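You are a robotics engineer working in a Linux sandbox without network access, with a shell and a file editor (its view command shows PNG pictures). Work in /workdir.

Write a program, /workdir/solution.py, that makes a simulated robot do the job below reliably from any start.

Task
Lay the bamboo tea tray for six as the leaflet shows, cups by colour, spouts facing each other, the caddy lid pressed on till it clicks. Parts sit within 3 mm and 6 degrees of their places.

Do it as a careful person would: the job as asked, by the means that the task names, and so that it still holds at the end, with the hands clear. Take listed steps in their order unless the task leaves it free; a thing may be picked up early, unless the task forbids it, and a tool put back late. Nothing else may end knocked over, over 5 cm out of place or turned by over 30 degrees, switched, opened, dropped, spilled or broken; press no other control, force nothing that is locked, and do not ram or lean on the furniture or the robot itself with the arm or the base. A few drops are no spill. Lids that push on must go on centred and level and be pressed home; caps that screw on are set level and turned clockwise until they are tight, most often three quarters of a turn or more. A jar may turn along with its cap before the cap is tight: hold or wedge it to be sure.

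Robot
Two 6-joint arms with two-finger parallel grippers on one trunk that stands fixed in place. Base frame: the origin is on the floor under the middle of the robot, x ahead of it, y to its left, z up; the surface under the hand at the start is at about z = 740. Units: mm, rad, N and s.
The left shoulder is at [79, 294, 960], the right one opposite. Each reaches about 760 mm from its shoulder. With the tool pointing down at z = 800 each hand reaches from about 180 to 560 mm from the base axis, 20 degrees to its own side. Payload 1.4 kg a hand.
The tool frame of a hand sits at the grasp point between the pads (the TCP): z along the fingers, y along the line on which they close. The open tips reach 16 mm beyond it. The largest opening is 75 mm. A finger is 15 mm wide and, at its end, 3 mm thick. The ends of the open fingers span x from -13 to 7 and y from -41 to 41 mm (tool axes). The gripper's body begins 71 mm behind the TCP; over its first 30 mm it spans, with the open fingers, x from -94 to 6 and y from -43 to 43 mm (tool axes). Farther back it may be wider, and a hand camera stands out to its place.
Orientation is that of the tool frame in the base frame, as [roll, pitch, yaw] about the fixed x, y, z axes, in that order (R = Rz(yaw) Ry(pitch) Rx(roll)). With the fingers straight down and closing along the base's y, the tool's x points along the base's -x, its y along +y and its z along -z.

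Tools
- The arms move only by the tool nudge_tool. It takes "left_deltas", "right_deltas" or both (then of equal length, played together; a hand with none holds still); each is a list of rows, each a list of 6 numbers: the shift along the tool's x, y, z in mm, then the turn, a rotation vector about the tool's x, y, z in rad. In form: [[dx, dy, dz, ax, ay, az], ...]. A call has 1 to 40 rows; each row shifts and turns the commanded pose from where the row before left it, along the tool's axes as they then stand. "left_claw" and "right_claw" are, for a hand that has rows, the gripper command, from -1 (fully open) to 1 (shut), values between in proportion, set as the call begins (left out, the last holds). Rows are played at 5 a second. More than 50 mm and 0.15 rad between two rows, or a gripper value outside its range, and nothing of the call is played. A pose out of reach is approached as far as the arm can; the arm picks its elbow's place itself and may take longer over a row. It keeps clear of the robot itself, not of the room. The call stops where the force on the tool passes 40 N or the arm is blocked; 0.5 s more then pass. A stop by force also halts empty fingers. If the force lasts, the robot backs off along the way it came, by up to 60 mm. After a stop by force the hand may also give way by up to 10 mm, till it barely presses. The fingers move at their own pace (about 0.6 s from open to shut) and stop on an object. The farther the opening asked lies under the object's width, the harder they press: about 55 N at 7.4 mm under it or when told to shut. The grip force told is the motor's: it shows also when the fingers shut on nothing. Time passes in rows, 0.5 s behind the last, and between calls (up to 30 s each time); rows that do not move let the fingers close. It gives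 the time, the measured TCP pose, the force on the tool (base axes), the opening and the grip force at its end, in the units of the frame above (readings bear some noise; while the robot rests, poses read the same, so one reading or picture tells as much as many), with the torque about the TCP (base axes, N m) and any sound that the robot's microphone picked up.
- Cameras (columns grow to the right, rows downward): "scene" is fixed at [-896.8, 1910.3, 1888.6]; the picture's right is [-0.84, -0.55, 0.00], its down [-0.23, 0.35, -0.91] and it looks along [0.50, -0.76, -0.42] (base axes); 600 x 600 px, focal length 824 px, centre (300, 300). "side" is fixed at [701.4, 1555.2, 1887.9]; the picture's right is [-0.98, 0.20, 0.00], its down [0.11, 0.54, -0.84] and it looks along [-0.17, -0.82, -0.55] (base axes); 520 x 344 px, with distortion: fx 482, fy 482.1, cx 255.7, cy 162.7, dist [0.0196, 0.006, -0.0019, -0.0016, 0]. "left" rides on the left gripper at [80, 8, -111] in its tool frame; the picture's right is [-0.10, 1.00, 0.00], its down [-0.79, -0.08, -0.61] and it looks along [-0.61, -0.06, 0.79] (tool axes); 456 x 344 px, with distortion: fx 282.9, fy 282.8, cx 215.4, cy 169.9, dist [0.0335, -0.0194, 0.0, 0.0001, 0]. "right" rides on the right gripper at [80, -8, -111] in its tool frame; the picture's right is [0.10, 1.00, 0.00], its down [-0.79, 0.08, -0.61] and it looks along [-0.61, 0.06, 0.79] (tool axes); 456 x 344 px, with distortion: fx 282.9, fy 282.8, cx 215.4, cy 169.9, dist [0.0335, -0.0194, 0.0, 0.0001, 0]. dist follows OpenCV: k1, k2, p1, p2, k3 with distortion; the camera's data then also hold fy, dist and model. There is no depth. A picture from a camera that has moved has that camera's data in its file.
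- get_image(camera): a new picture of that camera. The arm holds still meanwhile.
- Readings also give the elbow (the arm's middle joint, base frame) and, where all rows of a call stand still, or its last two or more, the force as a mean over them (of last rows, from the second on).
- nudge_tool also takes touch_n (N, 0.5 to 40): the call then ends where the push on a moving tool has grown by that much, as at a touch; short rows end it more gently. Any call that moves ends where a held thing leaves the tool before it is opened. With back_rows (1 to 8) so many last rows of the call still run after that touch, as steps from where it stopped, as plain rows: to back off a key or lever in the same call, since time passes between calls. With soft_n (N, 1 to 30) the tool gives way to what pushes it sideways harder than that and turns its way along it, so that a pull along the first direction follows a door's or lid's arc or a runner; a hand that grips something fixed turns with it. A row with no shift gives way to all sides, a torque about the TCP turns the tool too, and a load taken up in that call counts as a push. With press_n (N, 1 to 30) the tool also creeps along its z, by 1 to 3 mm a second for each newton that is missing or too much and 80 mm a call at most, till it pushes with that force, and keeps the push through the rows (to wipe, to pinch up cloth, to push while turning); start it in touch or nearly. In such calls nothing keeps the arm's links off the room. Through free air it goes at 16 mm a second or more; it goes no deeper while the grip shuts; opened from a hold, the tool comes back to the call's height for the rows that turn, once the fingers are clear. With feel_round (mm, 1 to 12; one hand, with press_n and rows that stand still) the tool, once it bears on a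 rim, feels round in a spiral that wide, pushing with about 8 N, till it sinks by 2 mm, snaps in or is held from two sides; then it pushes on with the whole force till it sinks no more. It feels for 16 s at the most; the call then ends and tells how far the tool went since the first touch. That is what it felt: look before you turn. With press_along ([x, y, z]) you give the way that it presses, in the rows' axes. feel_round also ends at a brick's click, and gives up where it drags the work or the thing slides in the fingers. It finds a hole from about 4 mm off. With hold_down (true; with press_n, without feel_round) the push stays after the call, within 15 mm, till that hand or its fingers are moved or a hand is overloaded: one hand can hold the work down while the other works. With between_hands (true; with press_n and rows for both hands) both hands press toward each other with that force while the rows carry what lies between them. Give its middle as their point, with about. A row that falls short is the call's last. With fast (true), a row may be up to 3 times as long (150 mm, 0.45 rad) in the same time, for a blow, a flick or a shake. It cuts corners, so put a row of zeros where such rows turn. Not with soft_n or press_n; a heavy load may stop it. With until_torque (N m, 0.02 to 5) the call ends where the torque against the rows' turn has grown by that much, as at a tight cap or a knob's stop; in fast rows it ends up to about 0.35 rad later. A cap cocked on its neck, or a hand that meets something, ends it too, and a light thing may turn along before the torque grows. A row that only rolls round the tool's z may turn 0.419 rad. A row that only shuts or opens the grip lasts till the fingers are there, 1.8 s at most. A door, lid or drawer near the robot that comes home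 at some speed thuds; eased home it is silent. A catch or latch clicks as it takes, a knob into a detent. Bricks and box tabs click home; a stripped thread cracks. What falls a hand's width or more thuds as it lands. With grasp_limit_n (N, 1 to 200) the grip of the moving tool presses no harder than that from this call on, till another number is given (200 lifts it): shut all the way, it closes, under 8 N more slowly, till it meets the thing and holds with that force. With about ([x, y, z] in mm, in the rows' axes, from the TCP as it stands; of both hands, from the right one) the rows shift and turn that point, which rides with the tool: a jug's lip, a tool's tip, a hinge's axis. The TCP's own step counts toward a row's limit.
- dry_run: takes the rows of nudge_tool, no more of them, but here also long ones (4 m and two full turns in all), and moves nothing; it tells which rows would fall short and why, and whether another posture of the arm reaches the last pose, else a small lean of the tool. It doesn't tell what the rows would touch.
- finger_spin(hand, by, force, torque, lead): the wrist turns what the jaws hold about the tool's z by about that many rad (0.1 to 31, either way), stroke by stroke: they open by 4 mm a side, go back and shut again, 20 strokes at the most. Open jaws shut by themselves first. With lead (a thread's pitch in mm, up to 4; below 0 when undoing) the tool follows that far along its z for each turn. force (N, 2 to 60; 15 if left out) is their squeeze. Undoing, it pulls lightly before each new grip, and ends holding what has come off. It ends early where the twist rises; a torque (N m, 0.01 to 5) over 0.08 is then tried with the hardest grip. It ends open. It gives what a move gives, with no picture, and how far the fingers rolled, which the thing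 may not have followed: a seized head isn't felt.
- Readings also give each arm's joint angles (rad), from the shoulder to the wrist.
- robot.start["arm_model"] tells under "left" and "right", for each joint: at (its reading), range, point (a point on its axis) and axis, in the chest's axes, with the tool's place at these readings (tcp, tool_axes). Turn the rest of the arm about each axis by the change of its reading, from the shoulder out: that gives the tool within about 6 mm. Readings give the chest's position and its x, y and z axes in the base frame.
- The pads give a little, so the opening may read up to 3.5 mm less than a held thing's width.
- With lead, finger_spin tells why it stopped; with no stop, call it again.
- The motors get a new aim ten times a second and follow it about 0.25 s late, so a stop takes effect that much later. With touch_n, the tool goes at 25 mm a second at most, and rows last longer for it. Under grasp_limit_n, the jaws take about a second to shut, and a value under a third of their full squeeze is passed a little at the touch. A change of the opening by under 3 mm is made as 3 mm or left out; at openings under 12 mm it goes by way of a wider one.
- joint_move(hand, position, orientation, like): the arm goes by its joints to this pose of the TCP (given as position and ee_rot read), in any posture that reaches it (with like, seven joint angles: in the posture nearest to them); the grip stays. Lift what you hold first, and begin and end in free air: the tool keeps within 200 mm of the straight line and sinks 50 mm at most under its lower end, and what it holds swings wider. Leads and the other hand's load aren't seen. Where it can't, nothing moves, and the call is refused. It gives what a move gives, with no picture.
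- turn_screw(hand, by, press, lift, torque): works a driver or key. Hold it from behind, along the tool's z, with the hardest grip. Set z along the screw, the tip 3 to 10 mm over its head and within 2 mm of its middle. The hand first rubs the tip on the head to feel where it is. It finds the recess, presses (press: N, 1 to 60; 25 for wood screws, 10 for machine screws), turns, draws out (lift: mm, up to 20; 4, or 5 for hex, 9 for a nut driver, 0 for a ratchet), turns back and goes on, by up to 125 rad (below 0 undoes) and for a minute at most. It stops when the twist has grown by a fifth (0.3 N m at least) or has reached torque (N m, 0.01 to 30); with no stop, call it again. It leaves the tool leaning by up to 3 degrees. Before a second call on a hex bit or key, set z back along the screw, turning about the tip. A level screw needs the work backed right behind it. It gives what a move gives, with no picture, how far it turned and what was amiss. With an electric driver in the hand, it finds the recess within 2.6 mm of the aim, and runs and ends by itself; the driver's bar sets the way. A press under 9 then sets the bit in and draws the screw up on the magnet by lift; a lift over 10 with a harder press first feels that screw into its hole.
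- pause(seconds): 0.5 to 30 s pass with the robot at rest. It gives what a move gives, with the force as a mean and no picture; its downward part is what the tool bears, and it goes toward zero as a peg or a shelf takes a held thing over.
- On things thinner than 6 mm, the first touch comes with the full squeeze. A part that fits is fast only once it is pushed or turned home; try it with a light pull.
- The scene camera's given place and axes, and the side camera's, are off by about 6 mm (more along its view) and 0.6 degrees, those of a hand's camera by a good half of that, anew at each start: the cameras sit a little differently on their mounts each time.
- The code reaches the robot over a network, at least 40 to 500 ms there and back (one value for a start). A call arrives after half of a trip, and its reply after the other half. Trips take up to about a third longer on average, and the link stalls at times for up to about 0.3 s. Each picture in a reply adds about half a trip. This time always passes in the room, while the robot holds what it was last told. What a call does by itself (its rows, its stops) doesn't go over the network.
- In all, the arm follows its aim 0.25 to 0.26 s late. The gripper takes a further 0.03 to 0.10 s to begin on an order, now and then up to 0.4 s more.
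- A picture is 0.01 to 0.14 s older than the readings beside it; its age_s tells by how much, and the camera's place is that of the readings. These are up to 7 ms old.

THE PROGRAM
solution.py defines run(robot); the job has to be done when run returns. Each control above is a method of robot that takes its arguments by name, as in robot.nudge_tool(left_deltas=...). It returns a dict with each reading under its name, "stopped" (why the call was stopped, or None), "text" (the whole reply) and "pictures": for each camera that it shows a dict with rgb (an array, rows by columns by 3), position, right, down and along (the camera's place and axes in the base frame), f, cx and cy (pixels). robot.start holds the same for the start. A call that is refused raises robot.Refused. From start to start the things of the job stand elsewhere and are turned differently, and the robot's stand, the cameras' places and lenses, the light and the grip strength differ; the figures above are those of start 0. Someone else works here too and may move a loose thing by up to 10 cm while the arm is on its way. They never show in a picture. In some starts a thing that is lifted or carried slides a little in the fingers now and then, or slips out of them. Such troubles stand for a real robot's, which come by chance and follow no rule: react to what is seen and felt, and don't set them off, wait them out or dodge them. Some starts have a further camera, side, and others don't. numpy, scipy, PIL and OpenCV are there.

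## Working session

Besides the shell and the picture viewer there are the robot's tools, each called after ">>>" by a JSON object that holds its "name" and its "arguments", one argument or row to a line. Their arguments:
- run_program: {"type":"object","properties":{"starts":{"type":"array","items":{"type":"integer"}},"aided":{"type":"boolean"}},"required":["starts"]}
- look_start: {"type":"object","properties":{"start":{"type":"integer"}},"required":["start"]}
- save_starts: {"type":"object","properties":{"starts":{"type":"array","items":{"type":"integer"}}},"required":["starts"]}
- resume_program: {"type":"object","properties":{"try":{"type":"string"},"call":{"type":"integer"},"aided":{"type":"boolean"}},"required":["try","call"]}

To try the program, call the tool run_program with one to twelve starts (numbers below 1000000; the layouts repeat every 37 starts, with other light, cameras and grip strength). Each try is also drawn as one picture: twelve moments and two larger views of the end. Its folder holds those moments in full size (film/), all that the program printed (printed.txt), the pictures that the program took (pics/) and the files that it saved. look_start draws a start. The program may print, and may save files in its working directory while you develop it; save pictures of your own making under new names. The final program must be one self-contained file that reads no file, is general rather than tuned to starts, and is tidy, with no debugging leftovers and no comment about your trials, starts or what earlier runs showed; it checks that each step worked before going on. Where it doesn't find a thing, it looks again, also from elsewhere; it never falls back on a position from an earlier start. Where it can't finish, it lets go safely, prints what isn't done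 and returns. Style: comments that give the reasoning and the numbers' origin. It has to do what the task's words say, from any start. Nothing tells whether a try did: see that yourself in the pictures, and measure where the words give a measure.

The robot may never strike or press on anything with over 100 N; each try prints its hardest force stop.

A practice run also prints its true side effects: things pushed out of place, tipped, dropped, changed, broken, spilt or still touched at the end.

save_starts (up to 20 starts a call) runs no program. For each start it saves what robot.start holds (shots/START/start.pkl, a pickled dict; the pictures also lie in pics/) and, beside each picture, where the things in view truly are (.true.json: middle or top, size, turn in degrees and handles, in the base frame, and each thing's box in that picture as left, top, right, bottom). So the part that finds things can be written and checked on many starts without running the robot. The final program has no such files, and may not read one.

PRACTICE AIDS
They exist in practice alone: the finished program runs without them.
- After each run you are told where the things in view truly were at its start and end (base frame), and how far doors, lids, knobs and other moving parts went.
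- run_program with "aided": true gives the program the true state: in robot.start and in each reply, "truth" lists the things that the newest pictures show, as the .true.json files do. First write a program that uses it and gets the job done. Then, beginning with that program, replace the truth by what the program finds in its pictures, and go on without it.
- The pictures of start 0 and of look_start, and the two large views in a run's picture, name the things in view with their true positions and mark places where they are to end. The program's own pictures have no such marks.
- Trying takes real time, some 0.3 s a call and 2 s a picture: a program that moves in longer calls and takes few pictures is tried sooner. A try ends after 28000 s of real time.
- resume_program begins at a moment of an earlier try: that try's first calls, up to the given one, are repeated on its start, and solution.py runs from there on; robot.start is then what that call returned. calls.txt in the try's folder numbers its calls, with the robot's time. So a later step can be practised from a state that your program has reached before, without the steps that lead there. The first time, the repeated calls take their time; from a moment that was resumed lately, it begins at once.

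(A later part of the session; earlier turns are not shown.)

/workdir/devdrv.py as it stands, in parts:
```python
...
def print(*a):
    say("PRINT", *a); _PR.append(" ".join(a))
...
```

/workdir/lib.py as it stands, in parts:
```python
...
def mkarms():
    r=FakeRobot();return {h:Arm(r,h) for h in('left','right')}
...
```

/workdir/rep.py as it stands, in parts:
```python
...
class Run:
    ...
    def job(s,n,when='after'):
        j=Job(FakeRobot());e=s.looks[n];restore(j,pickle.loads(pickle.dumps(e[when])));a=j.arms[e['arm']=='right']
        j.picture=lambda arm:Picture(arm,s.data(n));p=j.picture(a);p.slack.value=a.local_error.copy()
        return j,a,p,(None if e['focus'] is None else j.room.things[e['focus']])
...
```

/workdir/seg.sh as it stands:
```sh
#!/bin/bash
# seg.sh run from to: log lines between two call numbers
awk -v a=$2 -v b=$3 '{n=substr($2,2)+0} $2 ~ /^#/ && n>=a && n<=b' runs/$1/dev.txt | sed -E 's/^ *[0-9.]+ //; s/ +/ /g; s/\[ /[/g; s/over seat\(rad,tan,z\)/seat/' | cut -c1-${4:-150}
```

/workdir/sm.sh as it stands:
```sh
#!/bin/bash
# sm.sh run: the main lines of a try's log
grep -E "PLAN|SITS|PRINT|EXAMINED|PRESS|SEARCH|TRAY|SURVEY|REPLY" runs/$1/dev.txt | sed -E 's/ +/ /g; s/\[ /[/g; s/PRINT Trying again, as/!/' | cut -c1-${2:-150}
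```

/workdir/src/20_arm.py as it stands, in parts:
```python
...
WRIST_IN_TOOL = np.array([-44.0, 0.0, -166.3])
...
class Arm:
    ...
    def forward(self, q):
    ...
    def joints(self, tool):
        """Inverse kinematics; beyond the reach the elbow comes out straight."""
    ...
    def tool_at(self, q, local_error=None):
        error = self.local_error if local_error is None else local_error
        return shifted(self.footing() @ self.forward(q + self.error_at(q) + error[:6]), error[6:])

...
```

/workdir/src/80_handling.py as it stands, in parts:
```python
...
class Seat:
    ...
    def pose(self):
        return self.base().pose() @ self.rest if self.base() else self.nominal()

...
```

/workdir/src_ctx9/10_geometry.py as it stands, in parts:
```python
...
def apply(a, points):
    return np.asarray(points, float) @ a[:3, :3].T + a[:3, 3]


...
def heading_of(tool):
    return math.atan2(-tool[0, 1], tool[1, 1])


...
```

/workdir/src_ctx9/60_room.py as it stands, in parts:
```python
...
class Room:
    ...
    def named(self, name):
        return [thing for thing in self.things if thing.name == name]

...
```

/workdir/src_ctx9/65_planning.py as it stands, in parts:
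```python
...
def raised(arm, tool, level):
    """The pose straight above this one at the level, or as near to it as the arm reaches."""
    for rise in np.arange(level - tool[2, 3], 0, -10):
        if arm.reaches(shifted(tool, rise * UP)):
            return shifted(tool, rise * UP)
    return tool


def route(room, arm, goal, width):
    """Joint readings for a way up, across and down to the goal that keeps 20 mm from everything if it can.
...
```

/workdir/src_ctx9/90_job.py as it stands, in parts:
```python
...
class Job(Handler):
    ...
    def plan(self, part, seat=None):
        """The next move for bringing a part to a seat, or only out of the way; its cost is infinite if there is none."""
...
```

>>> {"name": "run_program", "arguments": {
  "starts": [4,5,6,7,8,9,10,11]
}}

```text
start 4: the program ran to its end; ended at 2038 s after 895 calls; force stops 0; side effects: none; picture: runs/026_start4/film.png
truly, at the start (base frame, mm): bamboo tea tray middle [460.0, 6.0, 759.0], turned -94.0 degrees; cup stand middle [284.0, 236.0, 748.0], turned -166.0 degrees; green tea cup middle [415.0, -394.0, 758.0], turned -7.0 degrees; cup stand middle [291.0, -240.0, 748.0], turned -168.0 degrees; white tea cup middle [378.0, 316.0, 758.0], turned -81.0 degrees; cup stand middle [428.0, 225.0, 748.0], turned -79.0 degrees; blue tea cup middle [455.0, -313.0, 758.0], turned -86.0 degrees; cup stand middle [392.0, -224.0, 748.0], turned -92.0 degrees; blue tea cup middle [499.0, 396.0, 758.0], turned 74.0 degrees; cup stand middle [697.0, 321.0, 748.0], turned 49.0 degrees; green tea cup middle [325.0, -321.0, 758.0], turned -93.0 degrees; cup stand middle [473.0, -231.0, 748.0], turned -97.0 degrees; white tea cup middle [287.0, 310.0, 758.0], turned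 -91.0 degrees; clay teapot middle [366.0, 409.0, 771.0], turned -10.0 degrees; tea infuser middle [455.0, 303.0, 762.0], turned -81.0 degrees; teapot lid middle [552.0, 240.0, 755.0], turned -89.0 degrees
truly, at the end (base frame, mm): bamboo tea tray middle [460.0, 6.0, 759.0], turned -94.0 degrees; cup stand middle [369.0, 104.0, 764.0], turned -137.0 degrees; green tea cup middle [452.0, 101.0, 786.0], turned 35.0 degrees; cup stand middle [357.0, -80.0, 764.0], turned 164.0 degrees; white tea cup middle [447.0, 6.0, 786.0], turned -125.0 degrees; cup stand middle [452.0, 100.0, 764.0], turned -73.0 degrees; blue tea cup middle [440.0, -85.0, 786.0], turned -112.0 degrees; cup stand middle [446.0, 6.0, 764.0], turned -61.0 degrees; blue tea cup middle [369.0, 104.0, 786.0], turned 34.0 degrees; cup stand middle [440.0, -85.0, 764.0], turned -9.0 degrees; green tea cup middle [364.0, 13.0, 786.0], turned -50.0 degrees; cup stand middle [364.0, 12.0, 764.0], turned -86.0 degrees; white tea cup middle [357.0, -81.0, 786.0], turned -86.0 degrees; clay teapot middle [548.0, 87.0, 787.0], turned -94.0 degrees; tea infuser middle [483.0, 220.0, 762.0], turned 58.0 degrees; teapot lid middle [555.0, 244.0, 755.0], turned -87.0 degrees
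t=2038 troubles 7 ['Not done: infuser, teapot lid.']

start 5: the program ran to its end; ended at 1279 s after 679 calls; force stops 0; side effects: none; picture: runs/026_start5/film.png
truly, at the start (base frame, mm): bamboo tea tray middle [375.0, -105.0, 759.0], turned -90.0 degrees; cup stand middle [275.0, 101.0, 748.0], turned -80.0 degrees; green tea cup middle [360.0, -388.0, 758.0], turned 177.0 degrees; cup stand middle [249.0, -328.0, 748.0], turned -4.0 degrees; white tea cup middle [327.0, 174.0, 758.0], turned -91.0 degrees; cup stand middle [369.0, 99.0, 748.0], turned -94.0 degrees; blue tea cup middle [510.0, -498.0, 758.0], turned 90.0 degrees; cup stand middle [345.0, -313.0, 748.0], turned -90.0 degrees; blue tea cup middle [433.0, 190.0, 758.0], turned -83.0 degrees; cup stand middle [580.0, 260.0, 748.0], turned 3.0 degrees; green tea cup middle [241.0, -419.0, 758.0], turned -58.0 degrees; cup stand middle [433.0, -310.0, 748.0], turned -101.0 degrees; white tea cup middle [229.0, 190.0, 758.0], turned -85.0 degrees; clay teapot middle [357.0, 280.0, 771.0], turned 3.0 degrees; tea infuser middle [234.0, 324.0, 762.0], turned -94.0 degrees; teapot lid middle [500.0, 95.0, 755.0], turned -82.0 degrees
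truly, at the end (base frame, mm): bamboo tea tray middle [375.0, -105.0, 759.0], turned -90.0 degrees; cup stand middle [277.0, -14.0, 764.0], turned -100.0 degrees; green tea cup middle [360.0, -13.0, 786.0], turned -107.0 degrees; cup stand middle [278.0, -198.0, 764.0], turned 17.0 degrees; white tea cup middle [278.0, -197.0, 786.0], turned -120.0 degrees; cup stand middle [360.0, -106.0, 764.0], turned -73.0 degrees; blue tea cup middle [360.0, -198.0, 786.0], turned 75.0 degrees; cup stand middle [360.0, -198.0, 764.0], turned -51.0 degrees; blue tea cup middle [278.0, -14.0, 786.0], turned -121.0 degrees; cup stand middle [361.0, -14.0, 764.0], turned -15.0 degrees; green tea cup middle [278.0, -106.0, 786.0], turned 2.0 degrees; cup stand middle [278.0, -105.0, 764.0], turned -36.0 degrees; white tea cup middle [360.0, -106.0, 786.0], turned -122.0 degrees; clay teapot middle [457.0, -19.0, 787.0], turned -92.0 degrees; tea infuser middle [457.0, -23.0, 798.0], turned 177.0 degrees; teapot lid middle [457.0, -23.0, 829.0], turned -93.0 degrees
t=1279 troubles 1 ['The tray is laid.']

start 6: the program ran to its end; ended at 1461 s after 768 calls; force stops 0; side effects: none; picture: runs/026_start6/film.png
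truly, at the start (base frame, mm): bamboo tea tray middle [459.0, -114.0, 759.0], turned -91.0 degrees; cup stand middle [263.0, 13.0, 748.0], turned -177.0 degrees; green tea cup middle [434.0, -413.0, 758.0], turned -18.0 degrees; cup stand middle [337.0, -325.0, 748.0], turned 37.0 degrees; white tea cup middle [377.0, 192.0, 758.0], turned -21.0 degrees; cup stand middle [359.0, 97.0, 748.0], turned -82.0 degrees; blue tea cup middle [517.0, -402.0, 758.0], turned 103.0 degrees; cup stand middle [556.0, -478.0, 748.0], turned 2.0 degrees; blue tea cup middle [510.0, 208.0, 758.0], turned -89.0 degrees; cup stand middle [477.0, 133.0, 748.0], turned -100.0 degrees; green tea cup middle [321.0, -405.0, 758.0], turned -90.0 degrees; cup stand middle [482.0, -322.0, 748.0], turned -95.0 degrees; white tea cup middle [287.0, 192.0, 758.0], turned 173.0 degrees; clay teapot middle [384.0, 283.0, 771.0], turned 11.0 degrees; tea infuser middle [608.0, 276.0, 762.0], turned 81.0 degrees; teapot lid middle [569.0, 86.0, 755.0], turned 90.0 degrees
truly, at the end (base frame, mm): bamboo tea tray middle [459.0, -114.0, 759.0], turned -91.0 degrees; cup stand middle [447.0, -23.0, 764.0], turned -134.0 degrees; green tea cup middle [448.0, -23.0, 786.0], turned 7.0 degrees; cup stand middle [363.0, -112.0, 764.0], turned 36.0 degrees; white tea cup middle [444.0, -116.0, 786.0], turned -53.0 degrees; cup stand middle [443.0, -115.0, 764.0], turned -153.0 degrees; blue tea cup middle [443.0, -207.0, 786.0], turned 94.0 degrees; cup stand middle [442.0, -207.0, 764.0], turned 55.0 degrees; blue tea cup middle [364.0, -22.0, 786.0], turned -119.0 degrees; cup stand middle [363.0, -21.0, 764.0], turned -72.0 degrees; green tea cup middle [363.0, -112.0, 786.0], turned -30.0 degrees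; cup stand middle [361.0, -205.0, 764.0], turned -51.0 degrees; white tea cup middle [362.0, -204.0, 786.0], turned 123.0 degrees; clay teapot middle [543.0, -30.0, 787.0], turned -91.0 degrees; tea infuser middle [543.0, -33.0, 798.0], turned 47.0 degrees; teapot lid middle [543.0, -33.0, 829.0], turned 81.0 degrees
t=1461 troubles 2 ['The tray is laid.']

start 7: the program ran to its end; ended at 1463 s after 795 calls; force stops 0; side effects: none; picture: runs/026_start7/film.png
truly, at the start (base frame, mm): bamboo tea tray middle [425.0, -5.0, 759.0], turned -90.0 degrees; cup stand middle [305.0, 210.0, 748.0], turned 10.0 degrees; green tea cup middle [443.0, -279.0, 758.0], turned -80.0 degrees; cup stand middle [367.0, -216.0, 748.0], turned -88.0 degrees; white tea cup middle [411.0, 286.0, 758.0], turned -91.0 degrees; cup stand middle [387.0, 191.0, 748.0], turned -87.0 degrees; blue tea cup middle [590.0, -271.0, 758.0], turned -3.0 degrees; cup stand middle [471.0, -202.0, 748.0], turned -81.0 degrees; blue tea cup middle [483.0, 295.0, 758.0], turned -90.0 degrees; cup stand middle [692.0, 273.0, 748.0], turned -9.0 degrees; green tea cup middle [339.0, -294.0, 758.0], turned -75.0 degrees; cup stand middle [550.0, -399.0, 748.0], turned 108.0 degrees; white tea cup middle [301.0, 293.0, 758.0], turned -76.0 degrees; clay teapot middle [523.0, 374.0, 771.0], turned -1.0 degrees; tea infuser middle [291.0, 408.0, 762.0], turned -23.0 degrees; teapot lid middle [528.0, 207.0, 755.0], turned -93.0 degrees
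truly, at the end (base frame, mm): bamboo tea tray middle [425.0, -5.0, 759.0], turned -90.0 degrees; cup stand middle [327.0, 87.0, 764.0], turned 24.0 degrees; green tea cup middle [411.0, 87.0, 786.0], turned -41.0 degrees; cup stand middle [329.0, -5.0, 764.0], turned -75.0 degrees; white tea cup middle [328.0, -96.0, 786.0], turned -138.0 degrees; cup stand middle [410.0, 87.0, 764.0], turned -34.0 degrees; blue tea cup middle [412.0, -97.0, 786.0], turned -2.0 degrees; cup stand middle [329.0, -96.0, 764.0], turned -8.0 degrees; blue tea cup middle [327.0, 87.0, 786.0], turned -128.0 degrees; cup stand middle [411.0, -97.0, 764.0], turned -63.0 degrees; green tea cup middle [329.0, -4.0, 786.0], turned -44.0 degrees; cup stand middle [411.0, -6.0, 764.0], turned 152.0 degrees; white tea cup middle [411.0, -6.0, 786.0], turned -113.0 degrees; clay teapot middle [507.0, 81.0, 787.0], turned -91.0 degrees; tea infuser middle [507.0, 78.0, 798.0], turned -90.0 degrees; teapot lid middle [506.0, 78.0, 829.0], turned -104.0 degrees
t=1462 troubles 2 ['The tray is laid.']

start 8: the program ran to its end; ended at 1450 s after 714 calls; force stops 7, the hardest at 40 N; side effects: none; picture: runs/026_start8/film.png
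truly, at the start (base frame, mm): bamboo tea tray middle [372.0, -94.0, 759.0], turned -89.0 degrees; cup stand middle [306.0, 113.0, 748.0], turned -179.0 degrees; green tea cup middle [352.0, -503.0, 758.0], turned 68.0 degrees; cup stand middle [238.0, -313.0, 748.0], turned -92.0 degrees; white tea cup middle [288.0, 187.0, 758.0], turned -90.0 degrees; cup stand middle [605.0, 271.0, 748.0], turned -132.0 degrees; blue tea cup middle [410.0, -418.0, 758.0], turned 97.0 degrees; cup stand middle [341.0, -323.0, 748.0], turned 94.0 degrees; blue tea cup middle [431.0, 204.0, 758.0], turned -92.0 degrees; cup stand middle [386.0, 122.0, 748.0], turned -75.0 degrees; green tea cup middle [265.0, -411.0, 758.0], turned -92.0 degrees; cup stand middle [452.0, -310.0, 748.0], turned 99.0 degrees; white tea cup middle [214.0, 176.0, 758.0], turned 78.0 degrees; clay teapot middle [327.0, 319.0, 771.0], turned 3.0 degrees; tea infuser middle [209.0, 315.0, 762.0], turned -63.0 degrees; teapot lid middle [513.0, 147.0, 755.0], turned -86.0 degrees
truly, at the end (base frame, mm): bamboo tea tray middle [372.0, -94.0, 759.0], turned -89.0 degrees; cup stand middle [272.0, -3.0, 764.0], turned -171.0 degrees; green tea cup middle [275.0, -97.0, 786.0], turned 107.0 degrees; cup stand middle [274.0, -96.0, 764.0], turned -67.0 degrees; white tea cup middle [358.0, -96.0, 786.0], turned -89.0 degrees; cup stand middle [355.0, -3.0, 764.0], turned -154.0 degrees; blue tea cup middle [359.0, -186.0, 786.0], turned 88.0 degrees; cup stand middle [276.0, -188.0, 764.0], turned 134.0 degrees; blue tea cup middle [273.0, -3.0, 786.0], turned -121.0 degrees; cup stand middle [357.0, -95.0, 764.0], turned -105.0 degrees; green tea cup middle [355.0, -2.0, 786.0], turned -11.0 degrees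; cup stand middle [359.0, -186.0, 764.0], turned 93.0 degrees; white tea cup middle [276.0, -188.0, 786.0], turned 100.0 degrees; clay teapot middle [452.0, -6.0, 787.0], turned -88.0 degrees; tea infuser middle [452.0, -10.0, 798.0], turned 25.0 degrees; teapot lid middle [452.0, -11.0, 829.0], turned -77.0 degrees
t=1450 troubles 40 ['Not done: strainer.']

start 9: the program ran to its end; ended at 1171 s after 694 calls; force stops 0; side effects: none; picture: runs/026_start9/film.png
truly, at the start (base frame, mm): bamboo tea tray middle [426.0, -9.0, 759.0], turned -87.0 degrees; cup stand middle [311.0, 209.0, 748.0], turned -86.0 degrees; green tea cup middle [377.0, -310.0, 758.0], turned -95.0 degrees; cup stand middle [306.0, -229.0, 748.0], turned -85.0 degrees; white tea cup middle [497.0, 313.0, 758.0], turned -90.0 degrees; cup stand middle [399.0, 224.0, 748.0], turned 40.0 degrees; blue tea cup middle [389.0, -211.0, 758.0], turned -102.0 degrees; cup stand middle [572.0, -294.0, 748.0], turned 89.0 degrees; blue tea cup middle [521.0, 411.0, 758.0], turned -88.0 degrees; cup stand middle [491.0, 225.0, 748.0], turned -97.0 degrees; green tea cup middle [377.0, -390.0, 758.0], turned 92.0 degrees; cup stand middle [483.0, -220.0, 748.0], turned -102.0 degrees; white tea cup middle [287.0, 292.0, 758.0], turned -180.0 degrees; clay teapot middle [386.0, 379.0, 771.0], turned -13.0 degrees; tea infuser middle [278.0, 403.0, 762.0], turned 11.0 degrees; teapot lid middle [586.0, 207.0, 755.0], turned -171.0 degrees
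truly, at the end (base frame, mm): bamboo tea tray middle [426.0, -9.0, 759.0], turned -87.0 degrees; cup stand middle [324.0, 77.0, 764.0], turned -83.0 degrees; green tea cup middle [407.0, 83.0, 786.0], turned -47.0 degrees; cup stand middle [330.0, -14.0, 764.0], turned -67.0 degrees; white tea cup middle [335.0, -108.0, 786.0], turned -132.0 degrees; cup stand middle [407.0, 82.0, 764.0], turned 42.0 degrees; blue tea cup middle [416.0, -102.0, 786.0], turned -130.0 degrees; cup stand middle [416.0, -102.0, 764.0], turned 77.0 degrees; blue tea cup middle [324.0, 76.0, 786.0], turned -137.0 degrees; cup stand middle [411.0, -10.0, 764.0], turned -126.0 degrees; green tea cup middle [330.0, -14.0, 786.0], turned 126.0 degrees; cup stand middle [335.0, -107.0, 764.0], turned -63.0 degrees; white tea cup middle [411.0, -11.0, 786.0], turned 146.0 degrees; clay teapot middle [504.0, 81.0, 787.0], turned -87.0 degrees; tea infuser middle [503.0, 77.0, 798.0], turned -67.0 degrees; teapot lid middle [504.0, 77.0, 829.0], turned 177.0 degrees
t=1171 troubles 2 ['The tray is laid.']

start 10: the program ran to its end; ended at 1210 s after 682 calls; force stops 0; side effects: none; picture: runs/026_start10/film.png
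truly, at the start (base frame, mm): bamboo tea tray middle [445.0, 7.0, 759.0], turned -92.0 degrees; cup stand middle [246.0, 122.0, 748.0], turned -171.0 degrees; green tea cup middle [385.0, -301.0, 758.0], turned -90.0 degrees; cup stand middle [316.0, -221.0, 748.0], turned 84.0 degrees; white tea cup middle [387.0, 290.0, 758.0], turned -124.0 degrees; cup stand middle [398.0, 206.0, 748.0], turned -86.0 degrees; blue tea cup middle [476.0, -265.0, 758.0], turned 105.0 degrees; cup stand middle [397.0, -219.0, 748.0], turned -85.0 degrees; blue tea cup middle [486.0, 267.0, 758.0], turned 81.0 degrees; cup stand middle [623.0, 384.0, 748.0], turned 35.0 degrees; green tea cup middle [314.0, -298.0, 758.0], turned -95.0 degrees; cup stand middle [565.0, -379.0, 748.0], turned 139.0 degrees; white tea cup middle [280.0, 306.0, 758.0], turned -124.0 degrees; clay teapot middle [416.0, 387.0, 771.0], turned 4.0 degrees; tea infuser middle [292.0, 404.0, 762.0], turned -97.0 degrees; teapot lid middle [565.0, 222.0, 755.0], turned -114.0 degrees
truly, at the end (base frame, mm): bamboo tea tray middle [445.0, 7.0, 759.0], turned -92.0 degrees; cup stand middle [351.0, 102.0, 764.0], turned -129.0 degrees; green tea cup middle [435.0, 100.0, 786.0], turned -46.0 degrees; cup stand middle [345.0, -83.0, 764.0], turned 64.0 degrees; white tea cup middle [430.0, 6.0, 786.0], turned -146.0 degrees; cup stand middle [434.0, 99.0, 764.0], turned -35.0 degrees; blue tea cup middle [428.0, -85.0, 786.0], turned 80.0 degrees; cup stand middle [348.0, 9.0, 764.0], turned -88.0 degrees; blue tea cup middle [350.0, 101.0, 786.0], turned 65.0 degrees; cup stand middle [427.0, -85.0, 764.0], turned -19.0 degrees; green tea cup middle [349.0, 9.0, 786.0], turned -74.0 degrees; cup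 stand middle [430.0, 7.0, 764.0], turned -179.0 degrees; white tea cup middle [346.0, -84.0, 786.0], turned -172.0 degrees; clay teapot middle [530.0, 90.0, 787.0], turned -92.0 degrees; tea infuser middle [530.0, 88.0, 798.0], turned 141.0 degrees; teapot lid middle [530.0, 88.0, 829.0], turned -147.0 degrees
t=1210 troubles 0 ['The tray is laid.']

start 11: the program ran to its end; ended at 1465 s after 841 calls; force stops 0; side effects: none; picture: runs/026_start11/film.png
truly, at the start (base frame, mm): bamboo tea tray middle [468.0, -11.0, 759.0], turned -90.0 degrees; cup stand middle [297.0, 206.0, 748.0], turned 164.0 degrees; green tea cup middle [407.0, -297.0, 758.0], turned 91.0 degrees; cup stand middle [311.0, -214.0, 748.0], turned -90.0 degrees; white tea cup middle [359.0, 392.0, 758.0], turned -55.0 degrees; cup stand middle [394.0, 197.0, 748.0], turned -159.0 degrees; blue tea cup middle [509.0, -398.0, 758.0], turned 153.0 degrees; cup stand middle [408.0, -210.0, 748.0], turned 2.0 degrees; blue tea cup middle [480.0, 343.0, 758.0], turned -93.0 degrees; cup stand middle [484.0, 239.0, 748.0], turned -94.0 degrees; green tea cup middle [328.0, -288.0, 758.0], turned -91.0 degrees; cup stand middle [498.0, -213.0, 748.0], turned -99.0 degrees; white tea cup middle [276.0, 320.0, 758.0], turned 16.0 degrees; clay teapot middle [690.0, 344.0, 771.0], turned 173.0 degrees; tea infuser middle [368.0, 296.0, 762.0], turned -97.0 degrees; teapot lid middle [592.0, 212.0, 755.0], turned 35.0 degrees
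truly, at the end (base frame, mm): bamboo tea tray middle [468.0, -11.0, 759.0], turned -90.0 degrees; cup stand middle [371.0, 82.0, 764.0], turned 178.0 degrees; green tea cup middle [456.0, 83.0, 786.0], turned 134.0 degrees; cup stand middle [371.0, -10.0, 764.0], turned -118.0 degrees; white tea cup middle [371.0, -104.0, 786.0], turned -115.0 degrees; cup stand middle [454.0, -10.0, 764.0], turned -172.0 degrees; blue tea cup middle [454.0, -103.0, 786.0], turned 130.0 degrees; cup stand middle [453.0, -103.0, 764.0], turned -73.0 degrees; blue tea cup middle [372.0, 81.0, 786.0], turned -108.0 degrees; cup stand middle [455.0, 82.0, 764.0], turned -103.0 degrees; green tea cup middle [372.0, -10.0, 786.0], turned -61.0 degrees; cup stand middle [371.0, -103.0, 764.0], turned -40.0 degrees; white tea cup middle [455.0, -10.0, 786.0], turned 22.0 degrees; clay teapot middle [552.0, 74.0, 787.0], turned -91.0 degrees; tea infuser middle [553.0, 71.0, 798.0], turned -163.0 degrees; teapot lid middle [554.0, 71.0, 829.0], turned 25.0 degrees
t=1465 troubles 6 ['The tray is laid.']
```

```bash
cd /workdir; ./sm.sh 026_start4 130 | grep -v "stand\b.*hops\|cup.*hops" | head -70
```

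```text
 76.8 #41 SURVEY True ({}, array([460. , 6.1]), -94)
 76.8 #41 PLAN teapot [368.7 409.7 739.8] left cost 1.2 tilt 0.40 
 162.3 #76 SITS teapot True [-0.1 0.1 0.1] nominal 0.2 lean 0.4 yaw 0.0 hops 5 dips 2
 162.3 #76 PLAN infuser [455. 303.6 740.1] left cost 1.0 tilt 0.40 
 185.5 #85 REPLY stopped in row 13 (left hand): the held thing left the tool; the commanded pose is now the measured one ['heard: 
 186.4 #86 ! the infuser slipped out of the fingers.
 198.0 #92 EXAMINED infuser False [535.9 163. 740.1] -> [535.9 163. 740.1] lean 0
 198.0 #92 SEARCH infuser [535.9 163. 740.1]
 221.5 #100 EXAMINED infuser False [497. 211. 740.] -> [497. 211. 740.] lean 0
 244.0 #106 EXAMINED infuser False [617. 223. 740.] -> [481.9 340.2 746.4] lean 26
 265.2 #112 EXAMINED infuser False [653. 223. 740.] -> [687.4 120.4 790.6] lean 139
 289.9 #117 EXAMINED infuser False [686. -221. 740.] -> [806. -261.5 747.5] lean 23
 316.1 #124 EXAMINED infuser True [602. 64. 762.] -> [491.2 219. 786.5] lean 142
 316.1 #124 SEARCHED True {}
 316.1 #124 PLAN infuser [491.2 219. 786.5] left cost 14.7 tilt -0.20 RIGHTING
 327.2 #126 ! the infuser is not where it was.
 342.9 #132 EXAMINED infuser False [491.2 219. 786.5] -> [584.8 165.7 751. ] lean 35
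 342.9 #132 SEARCH infuser [491.2 219. 786.5]
 374.6 #140 EXAMINED infuser False [491. 214. 740.] -> [491. 214. 740.] lean 0
 401.6 #146 EXAMINED infuser False [674. 226. 740.] -> [679.2 189. 755.2] lean 54
 424.0 #152 EXAMINED infuser False [629. 25. 740.] -> [629. 25. 740.] lean 0
 445.8 #158 EXAMINED infuser False [635. 229. 740.] -> [686.5 113.3 790.6] lean 141
 473.2 #165 EXAMINED infuser False [656. -2. 740.] -> [693.6 126.5 784.3] lean 139
 505.8 #174 EXAMINED infuser False [626. 166. 740.] -> [518.3 262.4 793.1] lean 136
 531.2 #181 EXAMINED infuser False [674. -134. 740.] -> [703.7 -23.1 787. ] lean 138
 553.9 #187 EXAMINED infuser False [650. -101. 740.] -> [699.1 -25.2 781. ] lean 138
 584.5 #196 EXAMINED infuser False [671. 91. 740.] -> [671. 91. 740.] lean 0
 639.1 #217 EXAMINED infuser False [689. -224. 740.] -> [821.1 -257.1 741.8] lean 24
 660.0 #223 EXAMINED infuser False [254. -383. 740.] -> [190.2 -415.5 765.4] lean 90
 695.5 #233 EXAMINED infuser False [653. -263. 740.] -> [703. -144.9 782.6] lean 133
 713.1 #237 EXAMINED infuser True [827. -302. 740.] -> [707.5 -400.7 752.1] lean 56
 713.1 #237 SEARCHED True {}
 713.1 #237 PLAN infuser [707.5 -400.7 752.1] left cost inf tilt -0.80 RIGHTING
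 713.1 #237 PLAN pitcher [716.9 -261.2 740.1] right cost 5.9 tilt 0.78 via [407.2 55.3 761.9] lean 0.00 
 729.4 #242 ! a finger has met something.
 736.7 #246 EXAMINED pitcher True [716.6 -261.3 739.8] -> [716.3 -261.3 740. ] lean 0
 736.7 #246 PLAN pitcher [716.3 -261.3 740. ] right cost 7.4 tilt 0.78 via [401.2 -36. 762. ] lean 0.00 
 771.0 #261 ! something is in the way of the pitcher.
 771.0 #261 PLAN pitcher [401.2 -38. 809.4] held right cost 4.3 tilt -0.30 via [482.6 -41.3 762. ] lean 0.00 
 787.9 #271 PLAN pitcher [484.2 -41.3 762. ] right cost 2.1 tilt 0.40 
 842.9 #301 SITS pitcher True [-0. -0.6 -0.2] nominal 0.6 lean 0.4 yaw 0.5 hops 3 dips 1
 842.9 #301 PLAN strainer [290.1 -405.5 739.9] right cost 1.5 tilt 0.40 
 851.2 #303 ! the green cup is not where it was.
 866.0 #309 EXAMINED green cup True [414. -394.1 739.9] -> [415.2 -394.7 740. ] lean 0
 866.0 #309 PLAN strainer [293.2 -406.3 740. ] right cost 1.4 tilt 0.40 
 906.1 #331 SITS strainer True [-0.5 0.2 0.6] nominal 0.6 lean 0.4 hops 1 dips 1
 906.1 #331 PLAN caddy [579.3 -231. 740.2] right cost 0.7 tilt 0.30 
 944.3 #357 SITS caddy True [-0.1 -0.1 0.6] nominal 0.2 lean 0.4 hops 1 dips 1
 944.3 #357 PLAN caddy lid [542.5 -373.4 740.1] right cost 0.6 tilt 0.30 
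 951.4 #359 ! the infuser is not where it was.
 959.2 #363 EXAMINED infuser False [707.5 -400.7 752.1] -> [578.2 -462.4 791.1] lean 151
 959.2 #363 SEARCH infuser [707.5 -400.7 752.1]
 980.7 #371 EXAMINED infuser False [620. -191. 740.] -> [620. -191. 740.] lean 0
1004.1 #377 EXAMINED infuser False [650. -176. 740.] -> [650. -176. 740.] lean 0
1020.3 #381 EXAMINED infuser False [722. -194. 740.] -> [722. -194. 740.] lean 0
1028.6 #383 EXAMINED infuser False [773. -176. 740.] -> [698.7 -155.6 785.8] lean 133
1039.1 #387 EXAMINED infuser False [569. -455. 740.] -> [569. -455. 740.] lean 0
1064.6 #395 EXAMINED infuser False [623. -77. 740.] -> [623. -77. 740.] lean 0
1089.6 #401 EXAMINED infuser False [653. -47. 740.] -> [700.1 -26. 781.8] lean 138
1105.3 #405 EXAMINED infuser True [677. -26. 740.] -> [693.6 100.3 785.6] lean 135
1105.3 #405 SEARCHED True {}
1105.3 #405 PLAN caddy lid [542.2 -373.3 740.1] right cost 0.6 tilt 0.30 
1148.0 #427 SITS caddy lid True [-0.5 -0.2 -0.1] nominal 0.1 lean 0.4 hops 1 dips 1
1164.0 #436 REPLY None ['heard: snap']
1170.7 #441 PRESS True
1170.7 #441 PLAN brush [550.2 323.8 744.9] left cost 2.9 tilt 0.60 
1221.9 #465 ! the brush has shifted in the fingers.
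1221.9 #465 PLAN brush [498.2 -117.6 826.2] held left cost 2.1 tilt -0.30 via [260. -80. 740.] lean 0.00 
1266.3 #483 EXAMINED brush True [258.4 -75.9 740. ] -> [258.5 -75.6 740. ] lean 0
1266.3 #483 PLAN brush [258.5 -75.6 740. ] right cost 0.5 tilt 0.20 
```

```bash
cd /workdir; ./sm.sh 026_start8 150 | grep -v "SITS stand\|SITS.*cup\|PLAN stand\|PLAN.*cup" | uniq -f2 -c | head -70
```

```text
      1  75.9 #41 SURVEY True ({}, array([371. , -94.3]), -89)
      1  75.9 #41 PLAN teapot [328. 319.7 739.8] left cost 1.4 tilt 0.30 
      1  146.2 #65 SITS teapot True [0.1 -0.6 -0.3] nominal 0.6 lean 0.6 yaw -0.5 hops 1 dips 1
      1  146.2 #65 PLAN infuser [207.7 315.3 739.8] left cost 1.9 tilt -0.15 
      1  229.6 #115 SITS infuser True [0.8 0.1 0.7] nominal 1.5 lean 0.2 hops 4 dips 2
      1  229.6 #115 PLAN teapot lid [513.5 147.5 740.1] left cost 0.4 tilt 0.20 
      1  280.6 #142 SITS teapot lid True [-0.8 0.4 0.1] nominal 2.5 lean 0.4 hops 4 dips 1
      1  280.6 #142 PLAN pitcher [592.8 -498.1 740.2] right cost 2.4 tilt 0.50 
      1  339.6 #173 SITS pitcher True [-0.3 -0.2 -0. ] nominal 0.3 lean 0.5 yaw 0.9 hops 4 dips 1
      1  339.6 #173 PLAN strainer [262.9 -512.1 740. ] right cost 0.8 tilt 0.10 
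      1  347.1 #174 REPLY stopped in row 25 (right hand): the arm was blocked; the commanded pose is now the measured one ['the right forearm leant on somethi
      1  347.1 #174 ! the right arm was stopped.
      1  347.1 #174 PLAN strainer [262.9 -512.1 740. ] right cost 0.8 tilt 0.10 
      1  352.3 #175 REPLY stopped in row 17 (right hand): the force on the tool passed its limit at 40 N (the readings are from after the stop); the commanded
      1  352.3 #175 ! the right arm was stopped.
      1  352.3 #175 PLAN strainer [262.9 -512.1 740. ] right cost 0.8 tilt 0.10 
      1  356.1 #176 REPLY stopped in row 12 (right hand): the arm was blocked (forearm on something outside); the commanded pose is now the measured one ['the
      1  356.1 #176 ! the right arm was stopped.
      1  356.1 #176 PLAN strainer [262.9 -512.1 740. ] right cost 0.8 tilt 0.10 
      1  360.2 #177 REPLY stopped in row 11 (right hand): the arm was blocked; the commanded pose is now the measured one ['the right forearm leant on somethi
      1  360.2 #177 ! the right arm was stopped.
      1  360.2 #177 PLAN strainer [262.9 -512.1 740. ] right cost 0.8 tilt 0.10 
      1  364.4 #178 REPLY stopped in row 13 (right hand): the arm was blocked (forearm on something outside); the commanded pose is now the measured one ['the
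      1  364.4 #178 ! the right arm was stopped.
      1  364.4 #178 PLAN strainer [262.9 -512.1 740. ] right cost 0.8 tilt 0.10 
      1  368.5 #179 REPLY stopped in row 11 (right hand): the force on the tool passed its limit at 40 N (the readings are from after the stop); the commanded
      1  368.5 #179 ! the right arm was stopped.
      1  368.5 #179 PLAN strainer [262.9 -512.1 740. ] right cost 0.8 tilt 0.10 
      1  372.5 #180 REPLY stopped in row 12 (right hand): the arm was blocked (forearm on something outside); the commanded pose is now the measured one ['the
      1  372.5 #180 ! the right arm was stopped.
      1  372.5 #180 PLAN strainer [262.9 -512.1 740. ] right cost 0.8 tilt 0.10 
      1  376.5 #181 REPLY stopped in row 12 (right hand): the arm was blocked; the commanded pose is now the measured one ['the right forearm leant on somethi
      1  376.5 #181 ! the right arm was stopped.
      1  376.5 #181 PLAN strainer [262.9 -512.1 740. ] right cost 0.8 tilt 0.10 
      1  380.9 #182 REPLY stopped in row 13 (right hand): the arm was blocked (forearm on something outside); the commanded pose is now the measured one ['the
      1  380.9 #182 ! the right arm was stopped.
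      1  380.9 #182 PLAN strainer [262.9 -512.1 740. ] right cost 0.8 tilt 0.10 
      1  385.0 #183 REPLY stopped in row 12 (right hand): the arm was blocked (forearm on something outside); the commanded pose is now the measured one ['the
      1  385.0 #183 ! the right arm was stopped.
      1  385.0 #183 PLAN strainer [262.9 -512.1 740. ] right cost 0.8 tilt 0.10 
      1  389.0 #184 REPLY stopped in row 11 (right hand): the arm was blocked; the commanded pose is now the measured one ['the right forearm leant on somethi
      1  389.0 #184 ! the right arm was stopped.
      1  389.0 #184 PLAN strainer [262.9 -512.1 740. ] right cost 0.8 tilt 0.10 
      1  393.2 #185 REPLY stopped in row 12 (right hand): the arm was blocked; the commanded pose is now the measured one ['the right forearm leant on somethi
      1  393.2 #185 ! the right arm was stopped.
      1  393.2 #185 PLAN strainer [262.9 -512.1 740. ] right cost 0.8 tilt 0.10 
      1  397.1 #186 REPLY stopped in row 12 (right hand): the arm was blocked; the commanded pose is now the measured one ['the right forearm leant on somethi
      1  397.1 #186 ! the right arm was stopped.
      1  397.1 #186 PLAN strainer [262.9 -512.1 740. ] right cost 0.8 tilt 0.10 
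      1  401.1 #187 REPLY stopped in row 11 (right hand): the arm was blocked; the commanded pose is now the measured one ['the right forearm leant on somethi
      1  401.1 #187 ! the right arm was stopped.
      1  401.1 #187 PLAN caddy [546.5 -309.2 740. ] right cost 0.3 tilt 0.10 
      1  484.0 #242 SITS caddy True [0. -0.6 0.5] nominal 0.6 lean 0.8 hops 9 dips 4
      1  484.0 #242 PLAN caddy lid [505.9 -391.5 740.1] right cost 0.3 tilt 0.10 
      1  541.4 #277 SITS caddy lid True [-0.2 -0.3 0.1] nominal 1.3 lean 0.8 hops 6 dips 2
      1  556.1 #287 REPLY None ['heard: snap']
      1  561.7 #291 PRESS True
      1  561.7 #291 PLAN brush [604.6 158.8 745.1] left cost 2.1 tilt 0.40 via [314.2 -49.4 762. ] lean 0.00 
      1  620.1 #314 PLAN brush [312.3 -48.2 762. ] right cost 0.5 tilt 0.20 
      1  678.1 #347 SITS brush False [1.2 -2.7 3.9] nominal 3.0 lean 0.7 hops 3 dips 1
      1  691.5 #353 EXAMINED brush True [414.6 -213. 760. ] -> [415.6 -212.4 756.2] lean 0
      1 1302.3 #670 PLAN strainer [262.8 -512.1 740. ] right cost 0.8 tilt 0.10 
      1 1308.2 #671 REPLY stopped in row 14 (right hand): the arm was blocked; the commanded pose is now the measured one ['the right forearm leant on somethi
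      1 1308.2 #671 ! the right arm was stopped.
      1 1308.2 #671 PLAN strainer [262.8 -512.1 740. ] right cost 0.8 tilt 0.10 
      1 1313.4 #672 REPLY stopped in row 17 (right hand): the arm was blocked; the commanded pose is now the measured one ['the right forearm leant on somethi
      1 1313.4 #672 ! the right arm was stopped.
      1 1313.4 #672 PLAN strainer [262.8 -512.1 740. ] right cost 0.8 tilt 0.10 
      1 1317.7 #673 REPLY stopped in row 11 (right hand): the force on the tool passed its limit at 40 N (the readings are from after the stop); the commanded
      1 1317.7 #673 ! the right arm was stopped.
```

```bash
cd /workdir; ./seg.sh 026_start8 173 176 600; python3 - <<'E'
from rep import *
r=Run('026_start8')
j,a,p,f=r.job(173)
print({k:v for k,v in vars(j.room).items() if k in('right','near','left')}, j.room.leaflet[:2,3])
for t in j.room.things: print(t.name,t.pose()[:3,3],end='; ')
s=r.L
print()
part=j.room.named('strainer')[0]
j.seats[3].part=j.room.named('pitcher')[0]
m=j.plan(part,j.seats[4]);print(m.grasp,heading_of(m.grasp),m.arm.joints(m.grasp))
g=raised(m.arm,m.grasp,m.grasp[2,3]+45)
for q in route(j.room,m.arm,g,70): print(q,m.arm.tool_at(q)[:3,3])
E
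```

```text
#173 look tool[0.4 0.6 -0.8] focus[-0.1 0.2 0.1] sup 143/179 tray 131/143 
#173 SITS pitcher True [-0.3 -0.2 -0. ] nominal 0.3 lean 0.5 yaw 0.9 hops 4 dips 1
#173 PLAN strainer [262.9 -512.1 740. ] right cost 0.8 tilt 0.10 
#174 REPLY stopped in row 25 (right hand): the arm was blocked; the commanded pose is now the measured one ['the right forearm leant on something, up to 15 N']
#174 move 25 sh 0.20 steer err [0. 0. 0.] turn 0
#174 PRINT Trying again, as the right arm was stopped.
#174 PLAN strainer [262.9 -512.1 740. ] right cost 0.8 tilt 0.10 
#175 REPLY stopped in row 17 (right hand): the force on the tool passed its limit at 40 N (the readings are from after the stop); the commanded pose is now the measured one ['the right forearm leant on something, up to 11 N']
#175 move 24 sh 0.04 steer err [0. 0. 0.] turn 0
#175 PRINT Trying again, as the right arm was stopped.
#175 PLAN strainer [262.9 -512.1 740. ] right cost 0.8 tilt 0.10 
#176 REPLY stopped in row 12 (right hand): the arm was blocked (forearm on something outside); the commanded pose is now the measured one ['the right forearm leant on something, up to 14 N']
#176 move 18 sh 0.04 steer err [0. 0. 0.] turn 0
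#176 PRINT Trying again, as the right arm was stopped.
#176 PLAN strainer [262.9 -512.1 740. ] right cost 0.8 tilt 0.10 
{'right': np.float32(-566.0), 'near': np.float32(186.0), 'left': np.float32(364.0)} [ 612. -176.]
tray [370.81 -94.21 739.97]; holder [ 416.83 -211.43  761.99]; caddy [ 546.51 -309.24  740.01]; teapot [451.26  -8.13 756.21]; stand [ 340.54 -323.55  740.19]; stand [304.88 112.82 740.55]; stand [385.43 121.56 740.54]; stand [ 451.57 -310.89  740.33]; pitcher [ 453.71 -123.25  756.07]; stand [604.83 270.76 740.23]; stand [ 236.59 -314.02  740.24]; infuser [451.84 -10.16 775.68]; caddy lid [ 505.95 -391.26  740.08]; blue cup [ 409.16 -418.74  739.91]; brush stand [604.57 158.74 740.15]; blue cup [430.28 204.75 739.63]; white cup [286.65 186.   740.1 ]; teapot lid [451.12 -10.98 813.66]; strainer [ 262.94 -512.12  739.96]; white cup [213.63 176.09 739.97]; green cup [ 351.06 -503.22  739.95]; green cup [ 263.42 -412.29  739.95]; brush [604.65 158.81 745.11]; 
[[  -0.99   -0.03    0.1   260.22]
 [  -0.03    1.      0.   -512.2 ]
 [  -0.1     0.     -1.    766.48]
 [   0.      0.      0.      1.  ]] 0.03074681136205467 [-0.75  0.45  2.19  0.42  0.07 -0.78]
[ 0.54  0.55  1.62  0.76 -0.47  1.23] [ 448.73 -118.13  852.17]
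[ 0.54  0.55  1.61  0.78 -0.47  1.23] [ 448.73 -118.13  856.98]
[ 0.54  0.54  1.6   0.8  -0.47  1.23] [ 448.73 -118.13  861.79]
[ 0.54  0.54  1.59  0.81 -0.47  1.23] [ 448.73 -118.13  864.99]
[ 0.52  0.53  1.6   0.81 -0.46  1.2 ] [ 449.27 -126.4   864.97]
[ 0.47  0.52  1.62  0.8  -0.44  1.12] [ 449.95 -146.96  865.02]
[ 0.39  0.5   1.64  0.8  -0.4   1.  ] [ 449.09 -179.46  865.3 ]
[ 0.29  0.47  1.68  0.8  -0.36  0.84] [ 444.82 -219.15  865.94]
[ 0.19  0.44  1.72  0.8  -0.32  0.68] [ 437.27 -257.48  866.78]
[ 0.09  0.42  1.75  0.79 -0.28  0.52] [ 426.71 -294.18  867.67]
[-0.01  0.39  1.79  0.79 -0.24  0.36] [ 413.43 -328.97  868.5 ]
[-0.12  0.36  1.83  0.79 -0.2   0.21] [ 397.76 -361.64  869.16]
[-0.22  0.33  1.86  0.78 -0.16  0.05] [ 380.   -391.99  869.54]
[-0.32  0.31  1.9   0.78 -0.12 -0.11] [ 360.49 -419.86  869.58]
[-0.42  0.28  1.94  0.78 -0.08 -0.27] [ 339.57 -445.12  869.23]
[-0.52  0.25  1.97  0.78 -0.04 -0.43] [ 317.59 -467.69  868.49]
[-0.62  0.23  2.01  0.77  0.01 -0.58] [ 294.88 -487.53  867.35]
[-0.7   0.21  2.04  0.77  0.04 -0.71] [ 276.43 -501.44  866.18]
[-0.75  0.19  2.06  0.77  0.06 -0.79] [ 264.84 -509.25  865.35]
[-0.77  0.19  2.06  0.77  0.07 -0.82] [ 260.21 -512.19  864.99]
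[-0.77  0.2   2.08  0.75  0.07 -0.82] [ 260.21 -512.19  859.64]
[-0.77  0.22  2.11  0.69  0.07 -0.82] [ 260.21 -512.19  846.26]
[-0.77  0.25  2.14  0.63  0.07 -0.82] [ 260.21 -512.19  830.21]
[-0.77  0.28  2.17  0.57  0.07 -0.82] [ 260.21 -512.19  816.82]
[-0.77  0.3   2.18  0.55  0.07 -0.82] [ 260.21 -512.19  811.47]
```

View /workdir/runs/026_start8/film.png

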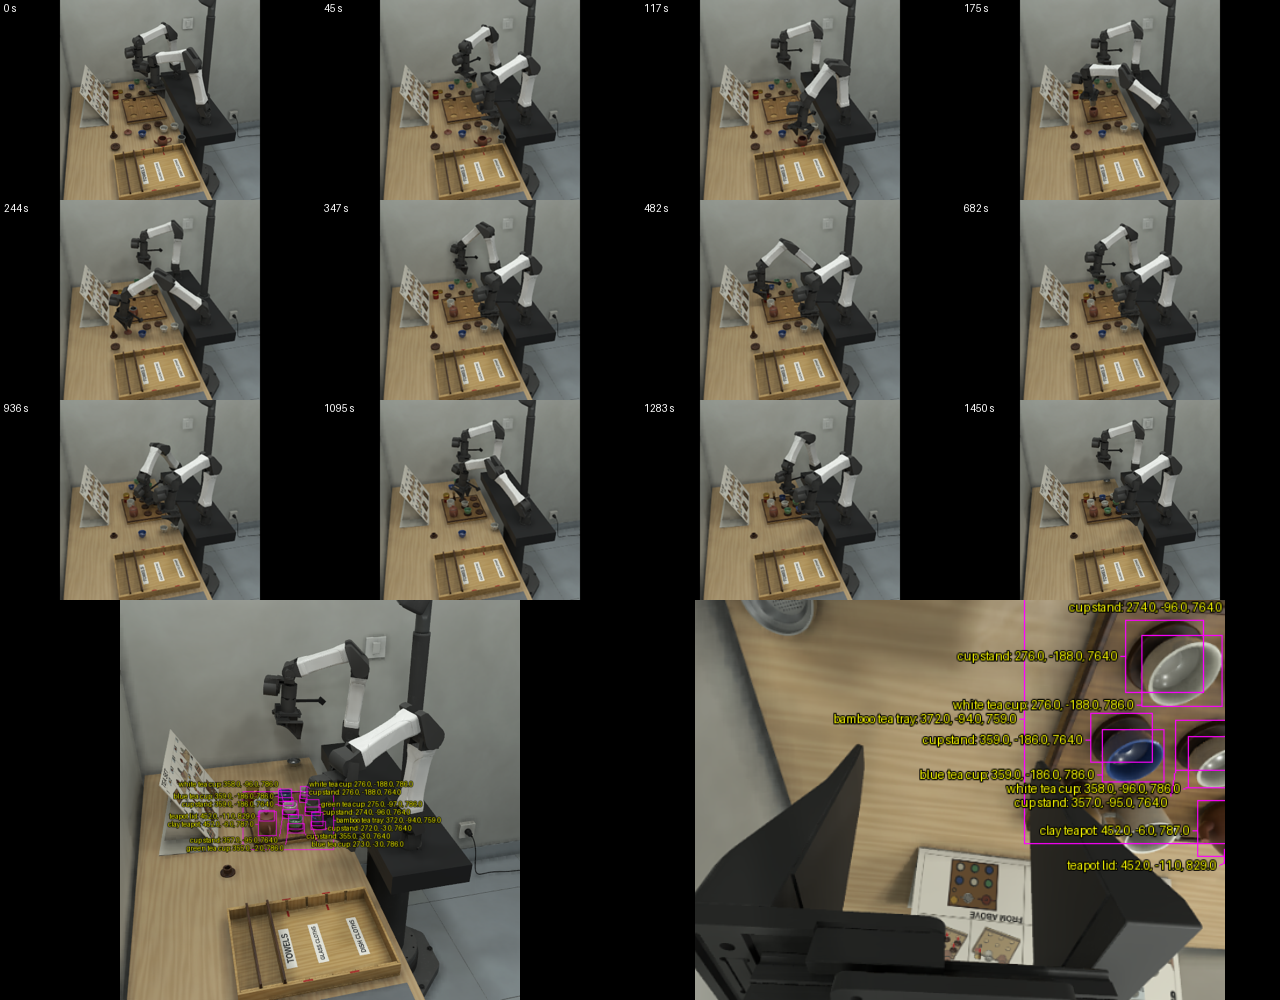

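```bash
cd /workdir; rm -f v/a.png; python3 - <<'E'
from rep import *
r=Run('026_start8')
A=mkarms()['right']
for e in r.L:
    if e['kind']=='fill' and 173<e['before']['n']<180 or e['kind']=='fill' and 670<e['before']['n']<674:
        d=e['before']['arms'][1];q=d['q'];T=A.forward(q)
        print(e['before']['n'],q,T[:3,3],'wrist',apply(T,WRIST_IN_TOOL))
print(os.listdir(r.dir+'/film'))
im=cv2.imread(glob.glob(r.dir+'/film/*347s.png')[0]);print(im.shape)
a=cv2.resize(im[40:300,150:450],None,fx=2.4,fy=2.4,interpolation=cv2.INTER_CUBIC)
b=cv2.imread('shots/0/pics/000_scene.png');b=cv2.resize(b[40:300,150:450],None,fx=2.4,fy=2.4,interpolation=cv2.INTER_CUBIC)
cv2.imwrite('v/a.png',np.hstack([a,b]))
E
```

```text
174 [-0.73  0.2   2.12  0.64  0.07 -0.82] [ 277.38 -521.11  853.2 ] wrist [ 289.31 -504.37 1023.99]
175 [-0.77  0.04  1.94  1.04  0.06 -0.82] [ 244.9 -509.2  937.5] wrist [ 267.5  -500.19 1107.79]
176 [-0.77  0.04  1.94  1.04  0.06 -0.81] [ 246.36 -509.59  937.2 ] wrist [ 267.83 -500.52 1107.64]
177 [-0.77  0.04  1.94  1.04  0.07 -0.82] [ 246.85 -509.26  937.7 ] wrist [ 267.61 -500.3  1108.23]
178 [-0.76  0.06  1.94  1.03  0.06 -0.82] [ 249.21 -509.23  932.  ] wrist [ 271.84 -501.29 1102.34]
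179 [-0.77  0.04  1.94  1.03  0.07 -0.82] [ 246.97 -509.86  937.4 ] wrist [ 267.1  -499.81 1107.94]
671 [-0.73  0.16  2.07  0.79  0.06 -0.8 ] [ 264.31 -512.57  875.7 ] wrist [ 284.38 -502.7  1046.26]
672 [-0.77  0.05  1.95  1.03  0.06 -0.82] [ 246.81 -509.92  933.8 ] wrist [ 268.57 -500.98 1104.21]
673 [-0.77  0.04  1.93  1.05  0.07 -0.82] [ 245.5  -508.49  938.5 ] wrist [ 267.46 -500.22 1108.91]
['08_936s.png', '01_45s.png', '11_1450s.png', '00_0s.png', '04_244s.png', '02_117s.png', '05_347s.png', '03_175s.png', '06_482s.png', '07_682s.png', '10_1283s.png', '09_1095s.png']
(400, 640, 3)
```

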